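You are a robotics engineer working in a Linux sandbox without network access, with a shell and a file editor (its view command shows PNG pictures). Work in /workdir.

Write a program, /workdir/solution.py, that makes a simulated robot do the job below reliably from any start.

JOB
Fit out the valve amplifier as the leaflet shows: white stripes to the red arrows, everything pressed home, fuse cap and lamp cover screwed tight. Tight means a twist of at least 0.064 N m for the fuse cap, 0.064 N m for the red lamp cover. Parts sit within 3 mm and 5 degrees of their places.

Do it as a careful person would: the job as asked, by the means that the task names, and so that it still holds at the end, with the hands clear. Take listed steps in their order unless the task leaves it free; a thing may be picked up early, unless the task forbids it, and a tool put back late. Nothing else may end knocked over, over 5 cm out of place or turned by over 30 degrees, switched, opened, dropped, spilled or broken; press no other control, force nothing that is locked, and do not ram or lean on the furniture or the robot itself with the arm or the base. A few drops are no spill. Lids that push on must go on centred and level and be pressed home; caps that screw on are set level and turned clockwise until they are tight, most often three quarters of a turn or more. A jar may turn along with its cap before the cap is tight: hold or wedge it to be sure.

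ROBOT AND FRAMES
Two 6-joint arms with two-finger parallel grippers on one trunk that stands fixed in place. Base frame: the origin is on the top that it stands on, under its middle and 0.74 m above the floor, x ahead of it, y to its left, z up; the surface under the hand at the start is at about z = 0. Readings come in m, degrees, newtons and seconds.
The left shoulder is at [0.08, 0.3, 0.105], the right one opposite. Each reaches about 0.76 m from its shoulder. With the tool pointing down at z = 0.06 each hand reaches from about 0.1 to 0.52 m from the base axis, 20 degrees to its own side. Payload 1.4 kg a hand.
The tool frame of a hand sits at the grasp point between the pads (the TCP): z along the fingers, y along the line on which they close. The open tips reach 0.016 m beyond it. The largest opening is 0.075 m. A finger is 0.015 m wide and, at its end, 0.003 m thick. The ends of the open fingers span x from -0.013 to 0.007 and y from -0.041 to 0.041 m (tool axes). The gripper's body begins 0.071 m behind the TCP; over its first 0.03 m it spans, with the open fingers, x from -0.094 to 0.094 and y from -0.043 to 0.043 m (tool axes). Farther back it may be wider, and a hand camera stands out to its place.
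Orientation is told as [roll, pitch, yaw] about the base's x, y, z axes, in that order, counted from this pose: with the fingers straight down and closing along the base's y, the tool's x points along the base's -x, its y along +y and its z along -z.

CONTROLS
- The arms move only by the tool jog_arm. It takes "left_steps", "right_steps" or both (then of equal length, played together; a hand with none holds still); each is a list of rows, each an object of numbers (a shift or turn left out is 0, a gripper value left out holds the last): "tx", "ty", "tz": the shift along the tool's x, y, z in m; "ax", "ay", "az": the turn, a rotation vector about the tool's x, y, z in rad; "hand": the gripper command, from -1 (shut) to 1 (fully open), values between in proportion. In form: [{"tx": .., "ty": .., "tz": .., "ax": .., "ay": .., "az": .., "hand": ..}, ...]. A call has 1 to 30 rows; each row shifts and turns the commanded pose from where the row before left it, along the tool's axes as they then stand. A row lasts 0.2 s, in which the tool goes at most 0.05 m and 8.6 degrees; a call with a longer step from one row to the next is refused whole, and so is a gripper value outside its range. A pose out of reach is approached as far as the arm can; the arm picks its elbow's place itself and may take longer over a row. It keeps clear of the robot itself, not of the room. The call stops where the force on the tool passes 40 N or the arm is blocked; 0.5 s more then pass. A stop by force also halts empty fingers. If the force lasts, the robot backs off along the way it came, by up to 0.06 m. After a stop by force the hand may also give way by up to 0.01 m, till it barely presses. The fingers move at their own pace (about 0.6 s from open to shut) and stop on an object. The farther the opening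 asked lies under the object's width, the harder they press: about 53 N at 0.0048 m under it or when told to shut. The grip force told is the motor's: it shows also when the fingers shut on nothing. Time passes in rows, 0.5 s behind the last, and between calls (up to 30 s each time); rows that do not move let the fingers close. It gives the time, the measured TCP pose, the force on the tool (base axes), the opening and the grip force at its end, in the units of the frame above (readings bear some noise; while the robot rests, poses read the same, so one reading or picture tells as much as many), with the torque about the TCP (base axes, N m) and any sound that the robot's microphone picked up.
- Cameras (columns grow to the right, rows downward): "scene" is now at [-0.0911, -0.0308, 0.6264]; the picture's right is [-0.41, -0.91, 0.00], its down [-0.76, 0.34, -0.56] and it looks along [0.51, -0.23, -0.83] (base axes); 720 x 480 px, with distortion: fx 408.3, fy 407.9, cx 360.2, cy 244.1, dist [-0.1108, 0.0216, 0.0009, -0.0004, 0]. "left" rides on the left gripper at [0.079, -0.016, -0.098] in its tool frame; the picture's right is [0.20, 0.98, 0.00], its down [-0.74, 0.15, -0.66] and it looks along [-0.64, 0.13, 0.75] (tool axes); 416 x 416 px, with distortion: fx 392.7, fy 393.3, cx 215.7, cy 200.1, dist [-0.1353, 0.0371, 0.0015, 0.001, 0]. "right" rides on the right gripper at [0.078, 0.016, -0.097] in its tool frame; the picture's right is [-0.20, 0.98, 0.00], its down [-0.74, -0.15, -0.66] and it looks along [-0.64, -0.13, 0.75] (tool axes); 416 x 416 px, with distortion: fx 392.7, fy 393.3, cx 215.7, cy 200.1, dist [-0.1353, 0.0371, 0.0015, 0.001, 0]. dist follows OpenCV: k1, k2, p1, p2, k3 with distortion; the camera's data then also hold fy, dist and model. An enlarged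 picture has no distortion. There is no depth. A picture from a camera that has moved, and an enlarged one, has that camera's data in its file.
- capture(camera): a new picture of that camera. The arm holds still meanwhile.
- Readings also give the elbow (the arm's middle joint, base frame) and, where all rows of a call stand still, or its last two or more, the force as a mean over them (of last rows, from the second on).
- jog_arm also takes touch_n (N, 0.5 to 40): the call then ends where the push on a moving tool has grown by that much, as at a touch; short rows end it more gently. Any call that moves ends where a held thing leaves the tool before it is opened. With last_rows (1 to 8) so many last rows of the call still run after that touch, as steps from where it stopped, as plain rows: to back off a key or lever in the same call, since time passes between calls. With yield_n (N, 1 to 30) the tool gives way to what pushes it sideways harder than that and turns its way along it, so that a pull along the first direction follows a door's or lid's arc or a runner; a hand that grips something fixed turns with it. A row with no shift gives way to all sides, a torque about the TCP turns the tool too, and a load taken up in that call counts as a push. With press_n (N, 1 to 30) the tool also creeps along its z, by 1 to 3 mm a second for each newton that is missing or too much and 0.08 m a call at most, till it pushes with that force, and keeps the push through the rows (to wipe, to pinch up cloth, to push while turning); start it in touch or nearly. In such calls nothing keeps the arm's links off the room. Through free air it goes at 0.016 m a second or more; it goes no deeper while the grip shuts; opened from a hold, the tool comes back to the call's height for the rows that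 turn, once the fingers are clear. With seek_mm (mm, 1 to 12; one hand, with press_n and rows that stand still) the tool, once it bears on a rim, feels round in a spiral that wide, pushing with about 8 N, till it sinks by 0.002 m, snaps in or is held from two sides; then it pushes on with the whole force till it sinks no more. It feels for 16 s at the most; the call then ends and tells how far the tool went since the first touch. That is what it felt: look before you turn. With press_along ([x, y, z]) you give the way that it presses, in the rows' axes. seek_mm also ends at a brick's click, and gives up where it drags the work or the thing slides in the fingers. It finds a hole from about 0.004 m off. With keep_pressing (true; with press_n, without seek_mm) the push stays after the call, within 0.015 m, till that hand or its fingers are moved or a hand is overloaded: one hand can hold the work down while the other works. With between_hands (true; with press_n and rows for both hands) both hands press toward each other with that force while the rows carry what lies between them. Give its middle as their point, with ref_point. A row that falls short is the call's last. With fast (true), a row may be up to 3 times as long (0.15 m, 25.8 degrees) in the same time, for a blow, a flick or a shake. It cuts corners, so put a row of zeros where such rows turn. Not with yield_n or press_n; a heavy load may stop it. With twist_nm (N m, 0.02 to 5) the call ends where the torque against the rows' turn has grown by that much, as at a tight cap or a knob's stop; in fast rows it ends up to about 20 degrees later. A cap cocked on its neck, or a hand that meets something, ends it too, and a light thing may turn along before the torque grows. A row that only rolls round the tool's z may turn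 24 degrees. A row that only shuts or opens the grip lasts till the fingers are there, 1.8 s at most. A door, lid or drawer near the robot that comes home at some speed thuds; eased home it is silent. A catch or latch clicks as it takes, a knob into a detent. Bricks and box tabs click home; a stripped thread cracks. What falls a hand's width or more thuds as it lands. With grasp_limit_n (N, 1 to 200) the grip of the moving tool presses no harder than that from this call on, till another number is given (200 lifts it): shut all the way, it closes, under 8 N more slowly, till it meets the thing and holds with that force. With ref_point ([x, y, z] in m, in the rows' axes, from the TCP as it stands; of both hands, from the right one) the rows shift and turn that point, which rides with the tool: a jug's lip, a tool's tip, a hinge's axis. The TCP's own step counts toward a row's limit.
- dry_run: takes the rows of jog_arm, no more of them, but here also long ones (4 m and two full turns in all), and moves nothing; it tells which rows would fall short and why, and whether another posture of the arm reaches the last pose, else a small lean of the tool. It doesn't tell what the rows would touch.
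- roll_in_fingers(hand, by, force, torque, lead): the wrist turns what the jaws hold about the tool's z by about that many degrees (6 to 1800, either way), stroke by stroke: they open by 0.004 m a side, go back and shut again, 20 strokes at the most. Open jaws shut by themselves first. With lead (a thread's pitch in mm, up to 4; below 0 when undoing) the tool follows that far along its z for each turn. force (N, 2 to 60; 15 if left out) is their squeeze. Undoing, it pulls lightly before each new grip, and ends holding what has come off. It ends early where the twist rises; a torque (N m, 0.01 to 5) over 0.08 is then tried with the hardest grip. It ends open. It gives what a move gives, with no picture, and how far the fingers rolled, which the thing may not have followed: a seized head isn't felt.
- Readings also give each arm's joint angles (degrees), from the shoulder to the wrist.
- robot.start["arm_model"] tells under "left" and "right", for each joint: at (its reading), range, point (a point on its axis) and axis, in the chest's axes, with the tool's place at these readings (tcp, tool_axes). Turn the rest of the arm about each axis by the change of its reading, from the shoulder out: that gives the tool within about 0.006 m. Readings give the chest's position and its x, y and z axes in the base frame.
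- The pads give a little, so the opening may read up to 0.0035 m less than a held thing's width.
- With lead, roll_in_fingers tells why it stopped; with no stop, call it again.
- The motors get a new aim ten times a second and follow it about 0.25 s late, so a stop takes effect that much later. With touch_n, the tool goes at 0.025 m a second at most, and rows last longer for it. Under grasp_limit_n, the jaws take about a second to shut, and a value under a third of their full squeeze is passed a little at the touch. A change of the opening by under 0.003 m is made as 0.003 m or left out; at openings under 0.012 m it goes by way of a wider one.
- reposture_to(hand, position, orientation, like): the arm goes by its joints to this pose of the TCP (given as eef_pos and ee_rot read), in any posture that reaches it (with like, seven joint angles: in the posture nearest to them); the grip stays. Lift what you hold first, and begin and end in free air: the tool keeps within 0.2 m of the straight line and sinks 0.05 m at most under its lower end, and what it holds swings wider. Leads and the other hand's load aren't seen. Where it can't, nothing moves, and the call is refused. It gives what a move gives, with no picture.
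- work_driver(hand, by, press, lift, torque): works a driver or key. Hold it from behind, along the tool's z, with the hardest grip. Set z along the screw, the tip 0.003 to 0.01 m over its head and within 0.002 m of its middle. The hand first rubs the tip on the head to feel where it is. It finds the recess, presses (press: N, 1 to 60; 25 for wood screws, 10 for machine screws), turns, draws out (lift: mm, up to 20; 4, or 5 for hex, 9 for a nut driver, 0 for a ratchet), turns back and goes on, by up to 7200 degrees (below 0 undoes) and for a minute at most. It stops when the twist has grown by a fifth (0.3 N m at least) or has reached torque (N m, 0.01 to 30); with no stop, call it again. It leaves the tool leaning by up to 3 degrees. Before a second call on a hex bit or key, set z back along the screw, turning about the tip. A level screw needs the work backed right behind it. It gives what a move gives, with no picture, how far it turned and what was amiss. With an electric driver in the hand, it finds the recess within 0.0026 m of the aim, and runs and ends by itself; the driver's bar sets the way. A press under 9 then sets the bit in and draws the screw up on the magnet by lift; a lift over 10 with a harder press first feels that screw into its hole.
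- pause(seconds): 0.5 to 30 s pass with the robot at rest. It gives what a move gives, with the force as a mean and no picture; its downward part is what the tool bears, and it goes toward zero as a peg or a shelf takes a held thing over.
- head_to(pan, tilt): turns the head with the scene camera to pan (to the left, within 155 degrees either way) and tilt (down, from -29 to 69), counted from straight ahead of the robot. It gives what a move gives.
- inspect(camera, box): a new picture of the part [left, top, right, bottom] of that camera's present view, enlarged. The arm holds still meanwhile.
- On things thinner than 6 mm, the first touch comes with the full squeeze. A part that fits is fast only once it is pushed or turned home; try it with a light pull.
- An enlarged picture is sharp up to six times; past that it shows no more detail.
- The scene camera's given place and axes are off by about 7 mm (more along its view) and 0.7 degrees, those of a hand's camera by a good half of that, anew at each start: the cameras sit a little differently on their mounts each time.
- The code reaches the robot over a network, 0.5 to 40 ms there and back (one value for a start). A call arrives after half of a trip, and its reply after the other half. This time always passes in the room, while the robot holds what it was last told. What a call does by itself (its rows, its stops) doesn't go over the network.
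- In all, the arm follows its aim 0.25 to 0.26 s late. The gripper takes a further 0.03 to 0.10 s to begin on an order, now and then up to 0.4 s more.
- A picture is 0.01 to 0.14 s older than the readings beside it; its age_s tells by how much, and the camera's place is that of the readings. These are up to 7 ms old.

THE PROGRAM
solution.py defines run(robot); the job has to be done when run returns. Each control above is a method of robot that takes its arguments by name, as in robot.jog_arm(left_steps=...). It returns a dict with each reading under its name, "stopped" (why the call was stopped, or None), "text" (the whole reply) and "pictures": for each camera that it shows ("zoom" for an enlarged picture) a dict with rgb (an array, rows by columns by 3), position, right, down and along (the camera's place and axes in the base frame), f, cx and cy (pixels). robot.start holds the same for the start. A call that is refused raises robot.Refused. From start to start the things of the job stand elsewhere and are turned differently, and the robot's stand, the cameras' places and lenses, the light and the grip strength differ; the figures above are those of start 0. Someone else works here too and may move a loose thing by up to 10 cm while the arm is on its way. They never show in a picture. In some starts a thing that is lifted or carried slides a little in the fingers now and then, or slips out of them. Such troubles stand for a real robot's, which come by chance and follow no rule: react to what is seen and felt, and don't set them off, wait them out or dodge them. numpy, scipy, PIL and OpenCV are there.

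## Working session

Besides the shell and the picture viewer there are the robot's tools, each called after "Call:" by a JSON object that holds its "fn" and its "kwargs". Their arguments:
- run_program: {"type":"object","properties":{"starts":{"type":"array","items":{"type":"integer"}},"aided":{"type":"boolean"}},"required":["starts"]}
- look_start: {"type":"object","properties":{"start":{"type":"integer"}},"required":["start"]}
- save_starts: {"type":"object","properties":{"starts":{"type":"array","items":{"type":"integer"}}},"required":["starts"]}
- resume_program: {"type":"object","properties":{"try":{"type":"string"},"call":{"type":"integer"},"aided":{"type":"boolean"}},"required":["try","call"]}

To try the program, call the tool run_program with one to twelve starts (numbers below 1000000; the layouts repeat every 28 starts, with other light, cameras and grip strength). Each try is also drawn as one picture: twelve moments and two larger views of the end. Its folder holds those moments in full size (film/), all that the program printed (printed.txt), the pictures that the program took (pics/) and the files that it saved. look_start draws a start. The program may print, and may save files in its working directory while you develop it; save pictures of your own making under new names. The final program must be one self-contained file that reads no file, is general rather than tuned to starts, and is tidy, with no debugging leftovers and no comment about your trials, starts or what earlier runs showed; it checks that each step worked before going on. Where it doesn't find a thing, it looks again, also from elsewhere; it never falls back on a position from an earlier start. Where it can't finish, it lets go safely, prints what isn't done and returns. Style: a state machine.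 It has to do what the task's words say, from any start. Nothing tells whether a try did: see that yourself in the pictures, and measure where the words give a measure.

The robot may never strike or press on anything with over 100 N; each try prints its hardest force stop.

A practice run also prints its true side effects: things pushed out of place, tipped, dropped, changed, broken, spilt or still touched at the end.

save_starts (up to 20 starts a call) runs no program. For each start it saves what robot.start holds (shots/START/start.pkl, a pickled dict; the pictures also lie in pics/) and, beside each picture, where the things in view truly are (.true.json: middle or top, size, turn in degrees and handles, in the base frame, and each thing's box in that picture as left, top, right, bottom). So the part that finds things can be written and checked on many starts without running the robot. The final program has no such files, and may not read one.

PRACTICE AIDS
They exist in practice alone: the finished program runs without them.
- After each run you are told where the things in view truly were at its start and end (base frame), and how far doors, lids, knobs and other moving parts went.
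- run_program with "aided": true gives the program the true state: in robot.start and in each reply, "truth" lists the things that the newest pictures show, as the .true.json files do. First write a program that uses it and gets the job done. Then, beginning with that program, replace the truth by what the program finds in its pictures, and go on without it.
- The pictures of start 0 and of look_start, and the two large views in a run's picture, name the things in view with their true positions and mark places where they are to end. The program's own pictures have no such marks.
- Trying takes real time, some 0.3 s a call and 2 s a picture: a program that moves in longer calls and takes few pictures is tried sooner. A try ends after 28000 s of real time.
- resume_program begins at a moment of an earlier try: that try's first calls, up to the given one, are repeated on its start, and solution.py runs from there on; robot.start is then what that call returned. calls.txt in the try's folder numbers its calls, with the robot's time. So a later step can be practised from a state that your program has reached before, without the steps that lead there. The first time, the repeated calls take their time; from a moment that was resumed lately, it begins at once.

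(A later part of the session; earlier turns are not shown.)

```bash
cd /workdir; cat src/70_plan.py
```

```text
# ----------------------------------------------------------------------------
# Planning how a part gets to its seat, by way of rests where it is gripped anew
# ----------------------------------------------------------------------------

PARK = np.array([0, -45, 100, 20, 90, 0]) * DEG
SPINS = 24
SPIN_STEP = 2 * np.pi / SPINS
LEANS = np.array([0] + [sign * lean for lean in (8, 16, 24, 32, 40, 45, 50, 55, 60, 68, 79, 90, 105, 120) for sign in (1, -1)]) * DEG
FINGER_ROOM, LEAST_GAP, LEAST_MARGIN, HOVER = 0.005, 0.003, 3 * DEG, 0.035
HOPELESS = 20.0
DECK_RESTS = [(-0.066, -0.045), (0.03, 0.155), (0.0, -0.168)]


@functools.cache
def grasps_of(kind):
    """The ways to hold a part: for each the side, the opening and the tool's pose in the part's frame.

    The fingers close across the axis. With no lean they point down along it; the hand's camera is on the x side.
    """
    bite = float(np.clip(kind.radius - 0.006, 0.002, 0.006))
    heights, solids, grasps = np.linspace(0, kind.length, 100), Part(kind, pose()).solids(), []
    for height, lean in itertools.product(np.array(kind.holds) * MM, LEANS):
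        tool = pose(axis_turn(1, lean) @ np.diag([1, -1, -1]), (0, 0, height)) @ pose(place=(0, 0, bite - TIP_Z))
        x, _, z = apply(inverse(tool), heights[:, None] * UP).T
        radius = kind.radius_at(heights[(z < TIP_Z) & (z > -0.04) & (x < FINGER_EDGE_X) & (x > finger_back(z))]).max()
        for side in SIDES:
            palm = hand_spheres(side, 0)
            palm = palm[palm[:, 2] < -0.06]
            if radius < kind.radius_at(height) + 0.0012 and gaps(solids, apply(tool, palm[:, :3]), palm[:, 3], floor=False) > 0.006:
                grasps.append((side, 2 * (kind.radius + FINGER_ROOM), tool))
    return grasps


def margins(calibration, side, joints):
    return joint_margin(joints - calibration.joint_errors(side, np.zeros(6)))


def empty_hand(side, opening, solids):
    """A router for the open hand while the other arm is parked."""
    return Router(side, solids + arm_solids(other_side(side), PARK), hand_spheres(side, opening))


def room_for(calibration, router, tools):
    """The gap round the arm at tool poses; -1 where it does not reach."""
    joints = joints_for(router.side, tools)
    good = margins(calibration, router.side, joints) > LEAST_MARGIN / 2
    room = np.full(good.shape, -1.0)
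    room[good] = router.gaps(joints[good])
    return room


def way_off(calibration, router, tool, length):
    """The shift by which the tool best gets clear from a pose, and the least gap on that way."""
    back, inward = -tool[:3, 2], unit((arm_root(router.side) - tool[:3, 3]) * (1, 1, 0))
    ways = length * unit(np.array([back, back + 0.5 * UP, back + 2 * UP, UP, UP + 0.5 * inward, back + UP + inward, back + 0.5 * inward]))
    shares = np.array([0.15, 0.4, 0.7, 1.0])
    room = room_for(calibration, router, shifted(tool, ways[:, None] * shares[:, None]))
    best = np.argmax(np.minimum(room, 0.002 + 0.01 * shares).sum(1) + 3 * np.minimum(room.min(1), 0.003) - 0.0002 * np.arange(len(ways)))
    return ways[best], room[best].min()


def way_from(calibration, bench, part, side, opening, tool):
    """The same for the open hand, so far that it is well clear of the part."""
    router, hand = empty_hand(side, opening, bench.obstacles([part]) + part.solids()), hand_spheres(side, opening)
    for length in (HOVER, 0.05, 0.065, 0.08):
        way, room = way_off(calibration, router, tool, length)
        if room < -0.5 or gaps(part.solids(), apply(shifted(tool, way), hand[:, :3]), hand[:, 3], floor=False) > 0.009:
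            break
    return way, room


@dataclass(eq=False)
class Rest:
    """A pose in which a part may be, but for its spin, and how far it has to be lifted from there."""

    frame: np.ndarray
    lift: float = 0.02
    cost: float = 0.0
    hole: bool = False


@dataclass
class Pick:
    """How a part is taken: the open hand comes to the tool pose from that pose shifted by the way."""

    cost: float
    side: str
    opening: float
    tool: np.ndarray
    way: np.ndarray


def rest_of(part):
    """The rest in which a part is, and its spin there."""
    if part.stands:
        return Rest(part.frame, 0.02 + 0.012 * (part.in_rack or part.in_stand)), 0
    frame = along_axis(part.frame[:3, 2], part.frame[:3, 3])
    return Rest(frame), round(heading((inverse(frame) @ part.frame)[:3, 0]) / SPIN_STEP)


def free_rests(bench, part, solids):
    """Places where a part can be put down: lying on the mat, standing on something flat, or in the rack."""
    kind, spots = part.kind, level_grid((0.1, 0.56), (-0.8, 0.7), 0.0, 0.025).reshape(-1, 3)
    spots = spots[on_mat(bench.chassis, spots, 0.08)]
    room = np.min([gaps(solids, spots[:, None] + height * UP, 0.0, floor=False) for height in (0.003, 0.03)], 0)
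    reach = np.min([abs(np.linalg.norm(spots - arm_root(side) * (1, 1, 0), axis=1) - 0.3) for side in SIDES], 0)
    merit, rests = np.where((room > min(kind.length / 2 + 0.012, FAR - 0.001)) & (reach < 0.2), room - 0.1 * reach, -np.inf), []
    for _ in range(14):
        spot = spots[np.argmax(merit)]
        if np.isinf(merit.max()):
            break
        merit[np.linalg.norm(spots - spot, axis=1) < 0.08] = -np.inf
        feet, axes = bench.laid(kind, np.tile(spot, (12, 1)), heading(circle(12)))
        rests += [Rest(along_axis(axis, foot), cost=0.2) for foot, axis in zip(feet, axes)]
        if kind.radius > 0.004 and not kind.stripe:
            rests.append(Rest(pose(place=spot), cost=0.1))
    if kind.stripe:
        raised = [Rest(bench.rack @ flat_pose(*hole, 0, RACK_FOOT), 0.032, 0.3, hole=True) for hole in RACK_HOLES]
    else:
        raised = [Rest(bench.chassis @ flat_pose(*place, 0, DECK_Z), cost=0.3) for place in DECK_RESTS if 0.006 < kind.radius < 0.012]
    clear = gaps(solids, np.reshape([rest.frame[:3, 3] + 0.04 * UP for rest in raised], (-1, 1, 3)), kind.radius, floor=False) > 0.004
    return rests + list(itertools.compress(raised, clear))


def crowding(gap):
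    return 0.8 * np.clip(1.3 - gap / 0.01, 0, 1) ** 2 + 0.15 * np.clip(1 - gap / 0.03, 0, 1)


class Reaches:
    """All the ways in which an arm can hold a part at some rests; the fields are arrays of equal length."""

    def __init__(self, calibration, solids, rests, grasps, slant=0.15):
        frames, lifts = np.reshape([rest.frame for rest in rests], (-1, 4, 4)), np.array([rest.lift for rest in rests])
        holds = spun(np.arange(SPINS) * SPIN_STEP)[:, None] @ np.array([tool for _, _, tool in grasps])
        upward = np.einsum("ri,sgij->rsgj", frames[:, 2, :3], holds[..., :3, 1:3])
        level = (upward[..., 1] < -0.45) & (abs(upward[..., 0]) < slant)
        rows = []
        for side, opening in sorted({grasp[:2] for grasp in grasps}):
            rest, spin, grasp = np.nonzero(level & [grasp[:2] == (side, opening) for grasp in grasps])
            tools = frames[rest] @ holds[spin, grasp]
            joints, above = (joints_for(side, shifted(tools, share * lifts[rest, None] * UP)) for share in (0, 1))
            margin = np.minimum(margins(calibration, side, joints), margins(calibration, side, above))
            good, router = np.flatnonzero(margin > LEAST_MARGIN), empty_hand(side, opening, solids)
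            for batch in np.array_split(good, 1 + len(good) // 400):
                gap = router.gaps(joints[batch])
                cost = crowding(gap) + 0.2 * np.clip(1 - margin[batch] / (15 * DEG), 0, 1) + 0.25 * (1 + tools[batch, 2, 2])
                cost += abs(tools[batch, 2, 1])
                rows.append(np.column_stack([rest[batch], spin[batch], grasp[batch], cost, joints[batch]])[gap > LEAST_GAP])
        table = np.concatenate(rows)
        self.rest, self.spin, self.grasp = table[:, :3].T.astype(int)
        self.cost, self.joints = table[:, 3], table[:, 4:]

    def least(self, rows, count, values):
        """For each row and spin, the least of these ways' costs added to a table's values at the opposite spin."""
        best = np.full((count, SPINS), np.inf)
        np.minimum.at(best, rows, self.cost[:, None] + np.take_along_axis(values, (self.spin[:, None] - np.arange(SPINS)) % SPINS, 1))
        return best


def detour(posture, joints):
    """The cost of getting from where the arm is; it makes a new plan keep to the last one."""
    return 0.3 * np.tanh(sweep(posture, joints) / 8)


class TightSpot:
    """The search for some hold on a part that is too far away or too close to other things for the plain ones.

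    A hold is given by the tool's three angles, the height on the part, how far the fingertips pass
    its axis, where across the pads that lies, and how much the way in is steeper than the tool.
    """

    def __init__(self, calibration, solids, part, side, posture):
        self.calibration, self.part, self.side, self.posture = calibration, part, side, posture
        kind, self.router = part.kind, empty_hand(side, 0.0, solids)
        self.low = np.array([-75 * DEG, -60 * DEG, -np.pi, 0.018 if kind.stripe else 0.003, 0.0015, -0.01, 0.0])
        self.high = np.array([75 * DEG, 60 * DEG, np.pi, kind.length - 0.004, 0.008, 0.004, 1.5])
        heights = np.union1d(kind.heights, np.linspace(0, kind.length, 9))[:, None, None]
        self.skin = apply(part.frame, (heights * UP + kind.radius_at(heights) * circle(12)).reshape(-1, 3))
        self.shut = hand_spheres(side, 0.0)
        self.parting = hand_spheres(side, 1.0) - self.shut

    def holds(self, values):
        """Tool poses, openings and ways in."""
        pitch, slant, roll, height, bite, across, steeper = np.clip(values, self.low, self.high).T
        turn = axis_turn(2, heading(self.part.middle - arm_root(self.side))) @ axis_turn(1, pitch) @ axis_turn(0, slant)
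        pad = np.column_stack([np.maximum(across, finger_back(TIP_Z - bite) + 0.003), 0 * bite, TIP_Z - bite])
        tools = pose(turn @ axis_turn(2, roll) @ TOOL_DOWN, self.part.point(height)) @ pose(place=-pad)
        x, y, z = np.moveaxis(apply(inverse(tools), self.skin), -1, 0)
        between = (z < TIP_Z + 0.006) & (x < FINGER_EDGE_X + 0.006) & (x > finger_back(z) - 0.006)
        half = np.maximum(np.where(between, abs(y), 0).max(1), self.part.kind.radius_at(height))
        return tools, 2 * (half + 0.0035), HOVER * unit(steeper[:, None] * UP - tools[:, :3, 2])

    def rate(self, values):
        """How good holds are, and their least gaps."""
        tools, openings, ways = self.holds(values)
        skew = np.arcsin(np.minimum(abs(tools[:, :3, 1] @ self.part.frame[:3, 2]), 1))
        path = joints_for(self.side, shifted(tools, np.array([0, 0.5, 1])[:, None, None] * ways))
        good = (margins(self.calibration, self.side, path).min(0) > LEAST_MARGIN) & (openings < FULL_OPENING)
        good &= (skew < 25 * DEG) | (self.part.kind.length < 0.03)
        palm, room = self.shut[self.shut[:, 2] < -0.06], np.full(len(values), -1.0)
        if good.any():
            self.router.on_tool = self.shut + self.parting * openings[good, None, None]
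            room[good] = np.min([self.router.gaps(joints[good]) for joints in path]
                                + [gaps(self.part.solids(), apply(tools[good], palm[:, :3]), palm[:, 3], floor=False)], 0)
        merit = np.minimum(room, 0.007) + 0.8 * np.clip(values[:, 4], 0, 0.005) - 0.007 * np.minimum(skew, 100 * DEG - skew)
        return merit - 0.01 * np.nan_to_num(detour(self.posture, path[2])) - 0.002 * abs(tools[:, 2, 1]), room

    def best(self):
        values = np.random.default_rng(0).uniform(self.low, self.high, (6000, len(self.low)))
        merits, found = self.rate(values)[0], []
        spread = (self.high - self.low) * (0.06, 0.06, 0.025, 0.15, 0.2, 0.2, 0.2)
        while len(found) < 5 and merits.max() > -0.5:
            seed = values[np.argmax(merits)]
            merits[np.linalg.norm(values[:, :3] - seed[:3], axis=1) < 0.5] = -1
            found.append(seed + climb(lambda offsets, _: self.rate(seed + offsets)[0], spread, 8, 64))
        if not found:
            return None
        merits, room = self.rate(np.array(found))
        best = np.argmax(merits)
        tool, opening, way = (entry[best] for entry in self.holds(np.array(found)))
        return Pick(HOPELESS / 2 - 100 * merits[best], self.side, opening, tool, way) if room[best] > 0.0005 else None


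class Plan:
    """What it costs to bring a part to one of some seats, from each rest and each grasp, at each spin of its stripe.

    Rests keep clear of the later solids, which are those of the parts still to be seated.
    """

    def __init__(self, calibration, bench, part, seats, later):
        self.calibration, self.bench, self.part, self.seats, self.later = calibration, bench, part, seats, later
        kind, solids = part.kind, bench.obstacles([part]) + later
        self.grasps = grasps_of(kind)
        self.rests = free_rests(bench, part, solids)
        between = Reaches(calibration, solids, self.rests, self.grasps)
        self.to_seat = np.full((len(self.grasps), SPINS), np.inf)
        ways = self.seat_ways(self.grasps)
        np.minimum.at(self.to_seat, (ways.grasp, ways.spin), ways.cost)
        if not kind.stripe:
            self.to_seat[:] = self.to_seat.min(1, keepdims=True)
        self.by_rest = np.full(self.to_seat.shape, np.inf)
        for _ in range(4):
            onward = between.least(between.rest, len(self.rests), np.minimum(self.to_seat, self.by_rest)[between.grasp])
            self.from_rest = np.minimum(onward, HOPELESS) + np.array([1 + rest.cost for rest in self.rests])[:, None]
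            self.by_rest = between.least(between.grasp, len(self.grasps), self.from_rest[between.rest])

    def seat_ways(self, grasps):
        kind = self.part.kind
        rests = [Rest(seat.frame(self.bench.chassis), seat.lift) for seat in self.seats]
        ways = Reaches(self.calibration, self.bench.obstacles([self.part]), rests, grasps)
        lean = np.array([np.arctan2(-tool[0, 2], -tool[2, 2]) for _, _, tool in grasps])[ways.grasp]
        ways.cost += (1.5 if kind.length > 0.05 else 4.0) * (abs(lean - 12 * DEG) / (45 * DEG)) ** 2
        foot = apply(inverse(np.array([tool @ self.calibration.mount(side) for side, _, tool in grasps])), [(0, 0, -self.seats[0].view)])[:, 0]
        ways.cost += 6 * np.maximum(-foot[:, 1] / foot[:, 2] - 0.36, 0)[ways.grasp]
        if kind.stripe:
            turn = abs(wrap(ways.spin * SPIN_STEP))
            ways.cost += np.where((turn < 50 * DEG) & (lean > -20 * DEG), 0.3 * turn, np.inf)
        if kind in (CAP, COVER):
            ways.cost += 0.4 * np.maximum(10 - np.bincount(ways.grasp)[ways.grasp], 0)
        return ways

    def pick(self, may_seat, postures):
        """How the part is best taken from where it is, or None; the postures are those that the arms have now."""
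        rest, spin = rest_of(self.part)
        solids = self.bench.obstacles([self.part])
        ways = Reaches(self.calibration, solids, [rest], self.grasps, 0.3)
        onward = np.minimum(self.to_seat, self.by_rest) if may_seat else self.by_rest
        now = np.array([postures[side] for side, _, _ in self.grasps])[ways.grasp]
        costs = ways.cost + onward[ways.grasp, (ways.spin - spin) % SPINS] + detour(now, ways.joints)
        for index in np.argsort(costs)[:min(25, np.isfinite(costs).sum())]:
            side, opening, _ = self.grasps[ways.grasp[index]]
            tool = tool_pose(side, ways.joints[index])
            way, room = way_from(self.calibration, self.bench, self.part, side, opening, tool)
            if room > 0.002:
                return Pick(costs[index], side, opening, tool, way)
        picks = [TightSpot(self.calibration, solids, self.part, side, postures[side]).best() for side in SIDES]
        return min(filter(None, picks), key=lambda pick: pick.cost, default=None)

    def puts(self, side, opening, grip, may_seat):
        """The seats and rests for a part that is held so, best first, each with the part's pose there."""
        spin = heading(inverse(grip)[:3, 1]) + np.pi / 2
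        whole, choices = round(spin / SPIN_STEP), []
        if may_seat:
            turn = whole * SPIN_STEP if self.part.kind.stripe else spin
            ways = self.seat_ways([(side, opening, spun(-turn) @ inverse(grip))])
            costs = np.where((ways.spin == whole % SPINS) | (not self.part.kind.stripe), ways.cost, np.inf)
            choices += [(cost, self.seats[rest], self.seats[rest].frame(self.bench.chassis) @ spun(at * SPIN_STEP - turn))
                        for cost, rest, at in zip(costs, ways.rest, ways.spin)]
        solids = self.bench.obstacles([self.part])
        ways = Reaches(self.calibration, solids + self.later, self.rests, [(side, opening, spun(-spin) @ inverse(grip))], 0.5)
        costs = ways.cost + self.from_rest[ways.rest, (ways.spin - whole) % SPINS]
        choices += [(cost, self.rests[rest], self.rests[rest].frame @ spun(at * SPIN_STEP - spin))
                    for cost, rest, at in zip(costs, ways.rest, ways.spin)]
        router = empty_hand(side, opening, solids)
        for cost, place, frame in sorted((choice for choice in choices if np.isfinite(choice[0])), key=lambda choice: choice[0]):
            column = shifted(frame @ inverse(grip), np.linspace(0, place.lift, 5)[:, None] * UP)
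            if room_for(self.calibration, router, column).min() > 0.001:
                yield place, frame
```

```bash
cd /workdir; cat src/80_eyes.py
```

```text
# ----------------------------------------------------------------------------
# Moving the arms about, and looking
# ----------------------------------------------------------------------------

class Arms:
    """Moves one arm at a time among all that is known, with the other one parked."""

    def __init__(self, rig, bench):
        self.rig, self.bench = rig, bench
        self.side, self.held, self.grip = "right", None, None
        self.unexplored = [box(bench.chassis, (-0.2, -0.6, -0.1), (0.5, 0.6, 0.11))]

    def router(self, side, opening):
        on_tool, other = hand_spheres(side, opening), other_side(side)
        if self.held and side == self.side:
            spheres = self.held.spheres()
            on_tool = np.vstack([on_tool, np.column_stack([apply(self.grip, spheres[:, :3]), spheres[:, 3]])])
        return Router(side, self.bench.obstacles([self.held]) + self.unexplored + arm_solids(other, self.rig.joints(other)), on_tool)

    def move(self, side, goal, opening=None):
        router = self.router(side, min(self.rig.width(side), opening or FULL_OPENING))
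        self.rig.jog(side, router.rows(router.route(self.rig.joints(side), goal)), opening, fast=True)

    def park(self, side):
        if sweep(self.rig.joints(side), PARK) > 1:
            self.move(side, PARK)

    def park_both(self):
        for side in (self.side, other_side(self.side)):
            self.park(side)

    def can_reach(self, goal):
        try:
            self.router(self.side, self.rig.width(self.side)).route(self.rig.joints(self.side), goal)
        except Trouble:
            return False
        return True

    def travel(self, side, goal, opening=None):
        self.park(other_side(side))
        self.side = side
        self.move(side, goal, opening)

    def postures(self):
        return {side: self.rig.joints(side) for side in SIDES}

    def follow(self):
        """Brings the held part's pose up to date; returns the tool's."""
        tool = self.rig.tool(self.side)
        self.held.frame = tool @ self.grip
        return tool

    def views(self, side, point, distances):
        """Postures in which the hand's camera looks at a point from clear air, and its poses there."""
        swing, slope, roll, distance = (grid.ravel() for grid in np.meshgrid(
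            heading(circle(18)), np.array([5, 20, 35, 48]) * DEG, heading(circle(18)), distances))
        turns = axis_turn(2, swing) @ axis_turn(1, slope) @ axis_turn(2, roll) @ TOOL_DOWN
        cameras = pose(turns, point + distance[:, None] * (0.12 * turns[..., 1] - turns[..., 2]))
        joints = joints_for(side, cameras @ inverse(self.rig.calibration.mount(side)))
        good = np.flatnonzero(joint_margin(joints) > 6 * DEG)
        good = good[empty_hand(side, FULL_OPENING, self.bench.obstacles() + self.unexplored).gaps(joints[good]) > 0.025]
        return joints[good], cameras[good]


class Eyes:
    """Keeps the bench and the calibration up to date from pictures."""

    def __init__(self, rig, bench, arms):
        self.rig, self.bench, self.arms = rig, bench, arms
        self.gains = {camera: np.ones(3) for camera in rig.lenses}
        self.unseen = np.zeros((0, 3))

    def screens(self, camera, without=(), fixtures=None):
        rig, solids = self.rig, list(self.bench.fixtures() if fixtures is None else fixtures)
        solids += [solid for part in self.bench.parts if part.sure and part not in without for solid in part.solids()]
        solids += [solid for side in SIDES if side != camera for solid in arm_solids(side, rig.joints(side))]
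        fingers = [corners for side in SIDES for corners in finger_corners(rig.tool(side), rig.width(side))]
        return Screens([solid.corners() for solid in solids] + fingers)

    def sight(self, picture, without=(), fixtures=None):
        screens = self.screens(picture.camera, without, fixtures)
        gains = white_balance(picture, self.bench.chassis, screens)
        if gains is not None:
            self.gains[picture.camera] = gains
        return Sight(picture, self.gains[picture.camera], screens)

    def register(self, picture, reach):
        """Takes in the marks of the chassis that a picture shows; returns how many."""
        return self.rig.calibration.take_in(picture, self.screens(picture.camera), reach)

    # Calibrating

    def calibrate(self):
        rig, bench = self.rig, self.bench
        rig.turn_head(bench.chassis[:3, 3])
        corners = apply(bench.chassis, [(x, y, DECK_Z) for x in (-0.09, 0.09) for y in (-0.17, 0.17)])
        if not self.register(rig.look_closely("scene", corners), 0.025):
            raise Trouble("the chassis does not show clearly")
        for side in SIDES:
            bench.move_chassis(rig.calibration.chassis)
            self.calibrate_arm(side)
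        rig.calibration.fix_chassis()
        bench.move_chassis(rig.calibration.chassis)

    def calibrate_arm(self, side):
        """Looks at the chassis in postures that differ as much as they can."""
        rig, used, pictures, good = self.rig, [], [], 0
        for y in (0.1, -0.1, 0.05, -0.05, 0.0, 0.1, -0.1, 0.05, -0.05):
            joints, cameras = self.arms.views(side, apply(self.bench.chassis, (0, y + 0.03 * SIDES[side], DECK_Z)), (0.22, 0.28, 0.36))
            if len(joints) and good < 5:
                novelty = np.min([np.minimum(abs(joints - before)[:, 3:], 50 * DEG).sum(1) for before in used], 0) if used else 0
                best = np.argmin(8 * cameras[:, 2, 3] + 4 * cameras[:, 2, 2] + sweep(joints, rig.joints(side)) / 10 - novelty / (30 * DEG))
                used.append(joints[best])
                self.arms.travel(side, joints[best], FULL_OPENING)
                pictures.append(rig.look(side))
                good += self.register(pictures[-1], 0.025) > 0
        self.arms.park(side)
        rig.calibration.take_in_fingertips(pictures + [rig.look(side)], rig.width(side))
        if good < 2:
            raise Trouble(f"the {side} hand's camera does not find the chassis")

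    # Finding parts

    def survey(self):
        """Goes over the whole mat with the head's camera."""
        rig, bench, wide, tiles = self.rig, self.bench, [], []
        for y in np.arange(-0.39, 0.6, 0.225):
            wide.append(rig.turn_head(apply(bench.chassis, (0, y, 0))))
            for x in (-0.23, 0, 0.24):
                tile = rig.look_closely("scene", apply(bench.chassis, [(x + u, y + v, 0.02) for u in (-0.12, 0.12) for v in (-0.113, 0.113)]), 0.05)
                if tile:
                    self.register(tile, 0.012)
                    tiles.append(tile)
        rig.calibration.head_moved()
        for picture in wide + tiles:
            rig.calibration.locate(picture)
        sights = [self.sight(picture, fixtures=bench.fixtures()[:-4]) for picture in wide + tiles]
        bench.rack = fit_outline(sights, bench.rack, board_outline(RACK_HALF, RACK_TOP), "wood")
        bench.tray = fit_outline(sights, bench.tray, board_outline(TRAY_HALF, TRAY_TOP), "wood")
        bench.leaflet = fit_outline(sights, bench.leaflet, leaflet_outline, "pale")
        sights, screens = sights[len(wide):], self.screens("scene")
        for sight in sights:
            sight.screens = screens
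        bench.rack = max((fit_rack(sight, bench.rack, 0.008) for sight in sights), key=lambda fit: fit[1])[0]
        self.arms.unexplored, self.unseen = [], bench.ground_cells()
        self.take_stock(sights)

    def take_stock(self, sights):
        """Adds the missing parts that show to the bench, in the place of doubtful ones, and strikes off the ground that was seen."""
        bench = self.bench
        bench.parts = [part for part in bench.parts if part.sure or not any(sight.sees(part.middle) for sight in sights)]
        fuse = find_fuse(sights, bench) if bench.missing(FUSE) else None
        bench.parts += [fuse] if fuse else []
        for part in find_parts(sights, bench, [kind for kind in KINDS if bench.missing(kind)]):
            if not any(overlap(part, other) or overlap(other, part) for other in bench.parts):
                bench.parts.append(part)
        ranked = sorted(bench.parts, key=lambda part: -part.quality - part.fitted)
        bench.parts = [part for kind in KINDS for part in [part for part in ranked if part.kind is kind][:kind.count]]
        for sight in sights:
            pixels = sight.picture.project(self.unseen)
            bare = (sight.share(pixels, COLOURS.index("ground")) > 0.6) | (sight.picture.camera != "scene")
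            self.unseen = self.unseen[~(bare & sight.picture.holds(pixels, 25) & sight.sees(self.unseen))]

    def review(self, picture, chosen=None):
        """Measures the loose parts that a hand's picture shows whole, gives up those that are gone, and takes in new ones."""
        sight = self.sight(picture)
        for part in self.bench.loose():
            sight.screens = self.screens(picture.camera, [part])
            whole = sight.sees(part.corners() + 0.002 * UP).mean() > 0.8 and picture.scale_at(part.middle) < 0.0009
            if part is chosen or whole and not part.examined and not part.in_rack:
                met = refit(sight, self.bench, part)
                part.quality = met if part is chosen else max(met, part.quality)
                if met < DOUBTFUL * part.kind.least:
                    self.give_up(part)
        sight.screens = self.screens(picture.camera)
        self.take_stock([sight])

    def give_up(self, part):
        """Strikes a part off the bench and marks the ground round it to be searched."""
        self.bench.parts.remove(part)
        cells = self.bench.ground_cells()
        far = np.linalg.norm(self.unseen - part.middle, axis=1) >= 0.13
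        self.unseen = np.vstack([self.unseen[far], cells[np.linalg.norm(cells - part.middle, axis=1) < 0.13]])

    def search(self):
        """Looks with a hand's camera at the likeliest ground not yet seen; returns whether there was any."""
        rig, bench = self.rig, self.bench
        sure = [solid for part in bench.parts if part.sure for solid in part.solids()]
        while len(self.unseen):
            weights = bench.chance_of_parts(self.unseen) * (gaps(sure, self.unseen[:, None], 0.006, floor=False) > 0)
            for part in bench.parts:
                weights += (not part.sure) * 5 * (np.linalg.norm(self.unseen - part.middle, axis=1) < 0.025)
            apart = np.linalg.norm(self.unseen[:, None] - self.unseen, axis=-1)
            centre = np.argmax((apart < 0.07) @ weights)
            if weights[apart[centre] < 0.07].sum() < 2:
                break
            target, near, choices = self.unseen[centre], apart[centre] < 0.16, []
            screens = Screens([solid.corners() for solid in bench.fixtures() + sure])
            for side in SIDES:
                joints, cameras = self.arms.views(side, target, (0.24, 0.32))
                effort = sweep(joints, rig.joints(side)) / 60 + 0.1 * (side != self.arms.side)
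                for index in np.argsort(effort + cameras[:, 2, 2])[:120:2]:
                    pixels = rig.lenses[side].project(self.unseen[near], cameras[index])
                    shows = rig.lenses[side].holds(pixels, 30) & (pixels[:, 1] < 280) & ~screens.hide(cameras[index, :3, 3], self.unseen[near])
                    choices.append((weights[near] @ shows * np.exp(-effort[index]), side, joints[index]))
            gain, side, joints = max(choices, key=lambda choice: choice[0], default=(0, None, None))
            if gain > 1:
                self.arms.travel(side, joints, FULL_OPENING)
                picture = rig.look(side)
                self.register(picture, 0.008)
                self.review(picture)
                self.unseen = self.unseen[np.linalg.norm(self.unseen - target, axis=1) > 0.02]
                return True
            self.unseen = self.unseen[apart[centre] > 0.04]
        return False

    # Looking at one part

    def look_with_hand(self):
        picture = self.rig.look(self.arms.side)
        self.register(picture, 0.008)
        return picture

    def examine(self, part):
        """Measures a part from a clear view of its side, and of its end if that tells which way round it is."""
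        rig, choices = self.rig, []
        screens, slant = Screens([solid.corners() for solid in self.bench.obstacles([part])]), 0.6 if part.kind is SHIELD else 0.0
        for side in SIDES:
            joints, cameras = self.arms.views(side, part.middle, (0.2, 0.26))
            facing = unit(cameras[:, :3, 3] - part.middle) @ part.frame[:3, 2]
            costs = sweep(joints, rig.joints(side)) / 15 + (side != self.arms.side) + 4 * np.maximum(abs(abs(facing) - slant), 0.3 - slant / 3)
            for index in np.argsort(costs)[:60]:
                choices.append((costs[index] + 10 * screens.hide(cameras[index, :3, 3], part.corners() + 0.002 * UP).mean(), side, joints[index]))
        if not choices:
            raise Trouble(f"there is no good view of the {part.kind.name}")
        _, side, joints = sorted(choices, key=lambda choice: choice[0])[min(7 * part.setbacks, len(choices) - 1)]
        self.arms.travel(side, joints, FULL_OPENING)
        self.review(self.look_with_hand(), part)
        if part not in self.bench.parts:
            raise Trouble(f"no {part.kind.name} shows where it was expected")
        part.examined = True

    def check(self, part):
        """Measures a part once more from just short of the hold on it."""
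        bench, picture = self.bench, self.look_with_hand()
        sight = self.sight(picture, [part])
        if part.in_rack:
            bench.rack = fit_rack(sight, bench.rack, 0.008)[0]
        met = refit(sight, bench, part, 0.002)
        if met < DOUBTFUL * part.kind.least:
            part.examined = False
            raise Trouble(f"the {part.kind.name} does not show from above the hold")
        foot, axis = bench.rested(part.kind, part.middle, part.frame[:3, 2])
        if met > part.kind.least:
            part.frame = self.rig.calibration.take_in_level(picture, part.middle, foot[2] + axis[2] * part.kind.length / 2) @ part.frame

    def look_in_hand(self, target=None, level=None):
        """Measures how the part sits between the fingers, with its foot on the level if that is known.

        Returns the sight, which also takes in the target.
        """
        arms, rig, part = self.arms, self.rig, self.arms.held
        arms.follow()
        picture = self.look_with_hand()
        tool = arms.follow()
        if part.kind.length < 0.05:
            picture = rig.look_closely(arms.side, np.vstack([part.corners()] + ([] if target is None else [target])), 0.008) or picture
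        sight = self.sight(picture, [part])
        fit_held(sight, part, tool)
        if level is not None:
            ray = part.frame[:3, 3] - sight.eye
            part.frame = shifted(part.frame, ray * np.clip((level - part.frame[2, 3]) / ray[2], -0.015, 0.015))
        if part.kind.stripe:
            find_stripe(sight, part)
        arms.grip = inverse(tool) @ part.frame
        sight.screens = self.screens(arms.side, fixtures=[])
        return sight

    def find_holder(self, sight, kind, place):
        """Where the foot of a holder on the deck shows."""
        frame, met = fit_edges(sight, kind, pose(place=place), place, 0.0018 * np.eye(6)[:2])
        return frame[:3, 3] if met > DOUBTFUL * kind.least else place

    def confirm(self, part):
        """Makes sure that a part has stayed in its seat."""
        sight = self.sight(self.look_with_hand(), [part])
        moves = np.diag([0.0008, 0.0008, 0.002, 2 * DEG, 2 * DEG, 0])
        frame, met = fit_edges(sight, part.kind, part.frame, part.frame[:3, 3], moves)
        return frame, met
```

```bash
cd /workdir; cat src/85_hands.py src/90_job.py
```

```text
# ----------------------------------------------------------------------------
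# Taking parts, putting them down and fitting them
# ----------------------------------------------------------------------------

GENTLE_SQUEEZE, FULL_SQUEEZE = 20.0, 200.0
HOLE_PLAY = 0.0008
TIGHT_TWIST, MOST_TURNS = 0.15, 3


def pinched(kind, grip):
    """How a part sits in the tool's frame once the pads have centred it and squared it up."""
    foot, axis = grip[:3, 3], grip[:3, 2].copy()
    crosswise = abs(axis[1]) < 0.6
    height = np.clip((np.array([0, 0, TIP_Z - 0.005]) - foot) @ axis, 0, kind.length) if crosswise else kind.length / 2
    pinch = (foot + height * axis) * (1, 0, 1)
    axis = unit(axis * (1, not crosswise, 1))
    return along_axis(axis, pinch - height * axis, grip[:3, 0]), height


def search_pattern(play):
    """Offsets in widening rings, so close that a hole with that play cannot be missed."""
    return np.concatenate([np.zeros((3, 3))] + [1.5 * play * ring * circle(6 * ring) for ring in (1, 2)])


class Hands:
    """The work of the hand that holds a part."""

    def __init__(self, rig, bench, arms, eyes):
        self.rig, self.bench, self.arms, self.eyes = rig, bench, arms, eyes
        self.opening, self.width = FULL_OPENING, 0.0

    def settle_at(self, tool, speed=0.06, tolerance=0.0015):
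        """Glides to a pose and makes up for what the arm stays short of it."""
        rig, side = self.rig, self.arms.side
        lead = rig.lead_toward(side, tool)
        rig.glide(side, tool, speed, lead)
        if np.linalg.norm(rig.tool(side)[:3, 3] - tool[:3, 3]) > tolerance:
            rig.glide(side, tool, speed, np.clip(lead + joints_for(side, tool) - rig.joints(side), -3 * JOINT_LAG, 3 * JOINT_LAG))

    def squeeze(self, kind):
        self.rig.set_fingers(self.arms.side, 0.0, GENTLE_SQUEEZE if kind.length < 0.05 and kind is not KNOB else FULL_SQUEEZE)

    def take(self, part, pick):
        rig, arms, side = self.rig, self.arms, pick.side
        self.opening = pick.opening
        if abs(rig.aim[side] - pick.opening) > 0.002:
            rig.set_fingers(side, pick.opening)
        rig.glide(side, shifted(pick.tool, 0.7 * pick.way))
        self.settle_at(pick.tool)
        self.squeeze(part.kind)
        grip, height = pinched(part.kind, inverse(rig.tool(side)) @ part.frame)
        self.width = rig.width(side)
        if not part.kind.radius_at(height) < self.width < pick.opening - 0.003:
            raise Trouble(f"the fingers did not close on the {part.kind.name}")
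        arms.held, arms.grip, part.handled = part, grip, True

    def holds(self):
        return self.arms.held is not None and self.rig.width(self.arms.side) > 0.6 * self.width

    def make_sure_of_hold(self):
        if not self.holds():
            raise Trouble(f"the {self.arms.held.kind.name} has slipped out of the fingers")

    def lift(self, straight):
        """Draws the part straight up by so much, or else takes the best way into the clear."""
        rig, side = self.rig, self.arms.side
        tool = rig.tool(side)
        way = straight * UP if straight else way_off(rig.calibration, self.arms.router(side, self.width), tool, HOVER)[0]
        rig.glide(side, shifted(tool, way), 0.06)
        self.arms.follow()
        self.make_sure_of_hold()

    def let_go(self):
        rig, arms, part = self.rig, self.arms, self.arms.held
        rig.ease(arms.side)
        rig.set_fingers(arms.side, self.opening)
        arms.held = None
        self.back_off(part)

    def back_off(self, part):
        rig, side = self.rig, self.arms.side
        tool = rig.tool(side)
        way, _ = way_from(rig.calibration, self.bench, part, side, self.opening, tool)
        rig.glide(side, shifted(tool, way))

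    def lookouts(self, place, frame):
        """Tool poses from which to aim at a place: right over it, or first drawn back if the part would hide a hole."""
        arms, calibration = self.arms, self.rig.calibration
        over = shifted(frame, place.lift * UP) @ inverse(arms.grip)
        if isinstance(place, Rest) and place.hole and over[2, 0] > 0.3:
            tools = shifted(over, np.array([[0.0], [0.02]]) * UP - 0.042 * unit(over[:3, 0] * (1, 1, 0)))
            yield from tools[room_for(calibration, arms.router(arms.side, self.width), tools) > 0.005][:1]
        yield over

    def aim(self, place, frame, level=None):
        """Looks at the held part and its place; returns the pose in which it is to end there."""
        bench, part, foot = self.bench, self.arms.held, frame[:3, 3]
        self.make_sure_of_hold()
        if isinstance(place, Rest):
            sight = self.eyes.look_in_hand(level=level)
            if place.hole:
                bench.rack = fit_rack(sight, bench.rack, 0.008)[0]
                foot = bench.hole_near(foot)
        else:
            post = np.array([*foot[:2], DECK_Z])
            sight = self.eyes.look_in_hand(post + 0.01 * np.vstack([circle(4), 2.5 * UP]), level)
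            if place.holder:
                foot = foot + self.eyes.find_holder(sight, place.holder, post) - post
        keyed = isinstance(place, Seat) and part.kind.stripe
        return along_axis(frame[:3, 2], foot, (frame if keyed else part.frame)[:3, 0])

    def line_up(self, place, frame):
        """Moves the part until it shows right over its place; returns the pose in which it is to end."""
        rig, arms = self.rig, self.arms
        for _ in range(3):
            frame = self.aim(place, frame)
            column = shifted(frame @ inverse(arms.grip), np.linspace(place.lift, 0, 4)[:, None] * UP)
            step = step_between(rig.tool(arms.side), column[0])
            room = room_for(rig.calibration, empty_hand(arms.side, self.width, self.bench.obstacles([arms.held])), column)
            if room.min() < 0 or np.linalg.norm(step[3:]) > 30 * DEG:
                raise Trouble(f"the {arms.held.kind.name} sits too differently in the fingers")
            if np.linalg.norm(step[:3]) < 0.005 and np.linalg.norm(step[3:]) < 5 * DEG:
                break
            rig.glide(arms.side, column[0], lead=rig.lead_toward(arms.side, column[0]))
        return frame

    def feed_in(self, place, frame, rim, play):
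        """Feels for the way past a rim in light touches, then lowers the part to its pose."""
        rig, arms, descent, clearance = self.rig, self.arms, None, 0.004
        for attempt, offset in enumerate(search_pattern(play)):
            above = shifted(frame, offset + (rim + clearance - frame[2, 3]) * UP) @ inverse(arms.grip)
            descent = descent or Descent(rig, arms.side, arms.grip[:3, 3], above)
            descent.hover_at(above, play / 2)
            if descent.feel_down(rim, frame[2, 3]) < rim - min(0.4 * (rim - frame[2, 3]), 0.006):
                return
            if attempt < 2:
                frame, clearance = self.aim(place, frame, rim), 0.003
                descent.point = arms.grip[:3, 3]
        raise Trouble(f"the {arms.held.kind.name} does not go in")

    def put_down(self, rest, frame):
        arms, part = self.arms, self.arms.held
        frame = self.line_up(rest, frame)
        if rest.hole:
            self.feed_in(rest, frame, RACK_TOP - 0.002, HOLE_PLAY)
        else:
            self.settle_at(shifted(frame, -0.0015 * UP) @ inverse(arms.grip), 0.04, 0.004)
        self.make_sure_of_hold()
        arms.follow()
        part.move_to(frame[:3, 3], frame[:3, 2])
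        part.examined = part.stands
        self.let_go()

    def press_home(self, seat):
        """Pushes until the part snaps in, if it is one that does, and has come down to its level."""
        rig, arms = self.rig, self.arms
        for force in seat.push + np.array([0, 4, 8]):
            rig.push(arms.side, arms.grip[:3, 3], force)
            self.make_sure_of_hold()
            arms.follow()
            if "snap" in rig.heard if seat.push > 10 else arms.held.frame[2, 3] < seat.level + 0.003:
                return
        raise Trouble(f"the {arms.held.kind.name} does not go home")

    def insert(self, seat, frame):
        part = self.arms.held
        frame = self.line_up(seat, frame)
        if part.kind.stripe and not part.stripe_seen:
            raise Trouble(f"the stripe of the {part.kind.name} does not show")
        self.rig.heard = ""
        self.feed_in(seat, frame, seat.rim, seat.play)
        self.press_home(seat)
        return frame

    def screw_tight(self, seat):
        """Turns a cap clockwise, in strokes as long as the arm has room for, until it resists."""
        rig, arms, side, part = self.rig, self.arms, self.arms.side, self.arms.held
        rig.ease(side)
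        tool = arms.follow()
        axis, spins = pose(place=part.frame[:3, 3]), np.arange(-30, 31) * 8 * DEG
        tools = axis @ spun(spins) @ inverse(axis) @ tool
        tight_spots = np.flatnonzero(room_for(rig.calibration, empty_hand(side, self.opening, self.bench.obstacles([part])), tools) < 0.002)
        first, last = tight_spots[tight_spots < 30].max(initial=-1) + 1, tight_spots[tight_spots > 30].min(initial=61) - 1
        if last - first < 4:
            raise Trouble(f"there is no room to turn the {part.kind.name}")
        at, turned = 30, 0.0
        while turned < MOST_TURNS * 2 * np.pi:
            if at > first:
                stroke = joints_for(side, shifted(tools[first:at][::-1], -0.003 * UP))
                if rig.jog(side, stroke, twist_nm=TIGHT_TWIST)["stopped"]:
                    return
                turned += spins[at] - spins[first]
            rig.set_fingers(side, self.opening)
            rig.jog(side, joints_for(side, np.concatenate([tools[first + 1:last:2], tools[[last, last]]])), fast=True)
            self.squeeze(part.kind)
            self.make_sure_of_hold()
            at = last
        raise Trouble(f"the {part.kind.name} does not get tight")


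# ----------------------------------------------------------------------------
# The job
# ----------------------------------------------------------------------------

MOST_SETBACKS, MOST_SETBACKS_OF_SEAT, MOST_LEGS = 40, 8, 90


class State(enum.Enum):
    """Each state is worked by the job's method of that name, which returns the next state."""

    PREPARE = "prepare"
    SURVEY = "survey"
    SEARCH = "search"
    CHOOSE = "choose"
    APPROACH = "approach"
    GRASP = "grasp"
    CARRY = "carry"
    SET_DOWN = "set_down"
    INSERT = "insert"
    FASTEN = "fasten"
    CONFIRM = "confirm"
    RECOVER = "recover"
    FINISH = "finish"
    DONE = "done"


class Job:
    def __init__(self, robot):
        self.rig, self.seats = Rig(robot), leaflet_seats()
        self.bench = self.arms = self.eyes = self.hands = None
        self.seat = self.plan = self.pick = self.place = self.frame = None
        self.may_seat, self.calibrated, self.failed_in = False, False, None
        self.setbacks = self.legs = 0

    def run(self):
        state = State.PREPARE
        while state is not State.DONE:
            try:
                state = getattr(self, state.value)()
            except Trouble as trouble:
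                print(f"{state.value}: {trouble}")
                self.setbacks += 1
                self.failed_in = self.failed_in if state is State.RECOVER else state
                state = State.RECOVER if self.setbacks < MOST_SETBACKS else State.FINISH

    @property
    def part(self):
        return self.plan.part

    def future_solids(self, seats):
        return [solid for seat in seats if not seat.done for solid in Part(seat.kind, seat.frame(self.bench.chassis)).solids()]

    def plan_for(self, part, seat):
        return Plan(self.rig.calibration, self.bench, part, [seat], self.future_solids(self.seats))

    # Getting to know the bench

    def prepare(self):
        rig = self.rig
        place = find_chassis(rig.lenses["scene"])
        for y in (0.0, -0.3, 0.3):
            place = place or find_chassis(rig.turn_head(np.array([0.35, y, 0.0])))
        if place is None:
            print("The chassis is nowhere to be seen.")
            return State.FINISH
        rig.calibration.place_chassis(*place)
        self.bench = Bench(rig.calibration.chassis)
        self.arms = Arms(rig, self.bench)
        self.eyes = Eyes(rig, self.bench, self.arms)
        self.hands = Hands(rig, self.bench, self.arms, self.eyes)
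        self.arms.park_both()
        self.eyes.calibrate()
        self.calibrated = True
        return State.SURVEY

    def survey(self):
        self.arms.park_both()
        self.eyes.survey()
        return State.SEARCH

    def search(self):
        wanted = any(self.bench.missing(seat.kind) for seat in self.seats if not seat.done)
        return State.SEARCH if wanted and self.eyes.search() else State.CHOOSE

    # Choosing what to do next

    def choose(self):
        open_seats = [seat for seat in self.seats if not seat.done]
        due = [seat for seat in open_seats if seat.step == open_seats[0].step and seat.setbacks < MOST_SETBACKS_OF_SEAT]
        if not due or self.legs > MOST_LEGS:
            return State.FINISH
        self.seat = min(due, key=lambda seat: seat.setbacks // 2)
        for part in self.bench.loose():
            if part.sure and not part.safe and self.gets_shut_in(part) and self.move_aside(part):
                return State.APPROACH
        parts = self.bench.loose(self.seat.kind)
        if not parts:
            self.seat.setbacks += 3
            return State.SURVEY
        choices = []
        for part in parts:
            plan = self.plan_for(part, self.seat)
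            pick = plan.pick(True, self.arms.postures())
            if pick and pick.cost < HOPELESS:
                choices.append((pick.cost + part.setbacks + 5 * (not part.sure), plan, pick))
        if choices:
            _, self.plan, self.pick = min(choices, key=lambda choice: choice[0])
            self.may_seat = True
            return State.APPROACH
        self.seat.setbacks += 1
        near = [(min(np.linalg.norm(other.middle - part.middle) for part in parts), other) for other in self.bench.loose()]
        for distance, other in sorted(near, key=lambda entry: entry[0]):
            if 0 < distance < 0.12 and self.move_aside(other):
                return State.APPROACH
        return State.CHOOSE

    def gets_shut_in(self, part):
        """Whether the parts that are fitted before this one would leave no good hold on it; it is asked only once."""
        own = [seat for seat in self.seats if seat.kind is part.kind and not seat.done]
        part.safe = True
        if not own:
            return False
        before = self.future_solids([seat for seat in self.seats if seat.step <= own[0].step and own != [seat]])
        if gaps(before, part.middle[None] + 0.05 * UP, 0.09, floor=False) > 0.05:
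            return False
        ways = Reaches(self.rig.calibration, self.bench.obstacles([part]) + before, [rest_of(part)[0]], grasps_of(part.kind), 0.3)
        return ways.cost.min(initial=np.inf) > 1.1

    def move_aside(self, part):
        """Plans to bring a part to a good rest before its turn; returns whether that can be done."""
        self.plan = self.plan_for(part, next(seat for seat in self.seats if seat.kind is part.kind and not seat.done))
        self.may_seat = False
        self.pick = self.plan.pick(False, self.arms.postures())
        return self.pick is not None and self.pick.cost < HOPELESS

    # One leg of a part's way

    def approach(self):
        """Looks at the part from just short of the hold, until the best hold is the one that the hand is at."""
        rig, arms, part = self.rig, self.arms, self.part
        self.legs += 1
        for _ in range(6):
            hovers = part.examined and (part.oriented or part.kind is not SHIELD)
            if not hovers:
                self.eyes.examine(part)
                part.setbacks += part.kind is SHIELD and not part.oriented
            else:
                hover = shifted(self.pick.tool, self.pick.way)
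                arms.travel(self.pick.side, joints_for(self.pick.side, hover), self.pick.opening)
                self.eyes.check(part)
            self.pick = self.plan.pick(self.may_seat, arms.postures())
            if self.pick is None:
                raise Trouble(f"there is no hold on the {part.kind.name}")
            step = step_between(rig.tool(arms.side), shifted(self.pick.tool, self.pick.way))
            if hovers and self.pick.side == arms.side and np.linalg.norm(step[:3]) < 0.02 and np.linalg.norm(step[3:]) < 20 * DEG:
                return State.GRASP
        raise Trouble(f"no hold on the {part.kind.name} stays good")

    def grasp(self):
        straight = 0.025 * (self.part.in_rack or self.part.in_stand)
        self.hands.take(self.part, self.pick)
        self.hands.lift(straight)
        self.eyes.look_in_hand()
        return State.CARRY

    def carry(self):
        arms = self.arms
        for self.place, self.frame in itertools.islice(self.plan.puts(arms.side, self.pick.opening, arms.grip, self.may_seat), 8):
            for tool in self.hands.lookouts(self.place, self.frame):
                if arms.can_reach(joints_for(arms.side, tool)):
                    arms.travel(arms.side, joints_for(arms.side, tool))
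                    return State.SET_DOWN if isinstance(self.place, Rest) else State.INSERT
        raise Trouble(f"there is no place for the {self.part.kind.name} as it is held")

    def set_down(self):
        self.hands.put_down(self.place, self.frame)
        return State.CHOOSE

    def insert(self):
        self.frame = self.hands.insert(self.seat, self.frame)
        return State.FASTEN if self.seat.kind in (CAP, COVER) else State.CONFIRM

    def fasten(self):
        self.hands.screw_tight(self.seat)
        return State.CONFIRM

    def confirm(self):
        self.part.frame = self.frame
        self.hands.let_go()
        self.eyes.confirm(self.part)
        self.part.fitted = self.seat.done = True
        return State.CHOOSE

    # When something has not worked

    def recover(self):
        rig, arms, hands = self.rig, self.arms, self.hands
        if not self.calibrated:
            return State.PREPARE if self.setbacks < 3 else State.FINISH
        if self.failed_in in (State.SURVEY, State.SEARCH, State.CHOOSE):
            return State.CHOOSE
        self.part.setbacks += 1
        self.seat.setbacks += self.may_seat
        if hands.holds():
            if self.failed_in in (State.SET_DOWN, State.INSERT, State.FASTEN):
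                arms.follow()
                hands.lift(max(self.frame[2, 3] + self.place.lift - self.part.frame[2, 3], 0.002))
            self.may_seat &= self.part.setbacks % 2 == 1
            self.eyes.look_in_hand()
            return State.CARRY
        if arms.held:
            self.eyes.give_up(arms.held)
            arms.held = None
        if self.failed_in is not State.APPROACH:
            rig.set_fingers(arms.side, hands.opening)
            hands.back_off(self.part)
        self.part.examined = False
        return State.SEARCH

    def finish(self):
        try:
            if self.hands and self.hands.holds():
                self.may_seat = False
                self.carry()
                self.set_down()
            if self.arms:
                self.arms.park_both()
        except Trouble as trouble:
            print(f"finish: {trouble}")
        for seat in self.seats:
            if not seat.done:
                print(f"Not done: step {seat.step}, a {seat.kind.name}.")
        return State.DONE


def run(robot):
    Job(robot).run()
```

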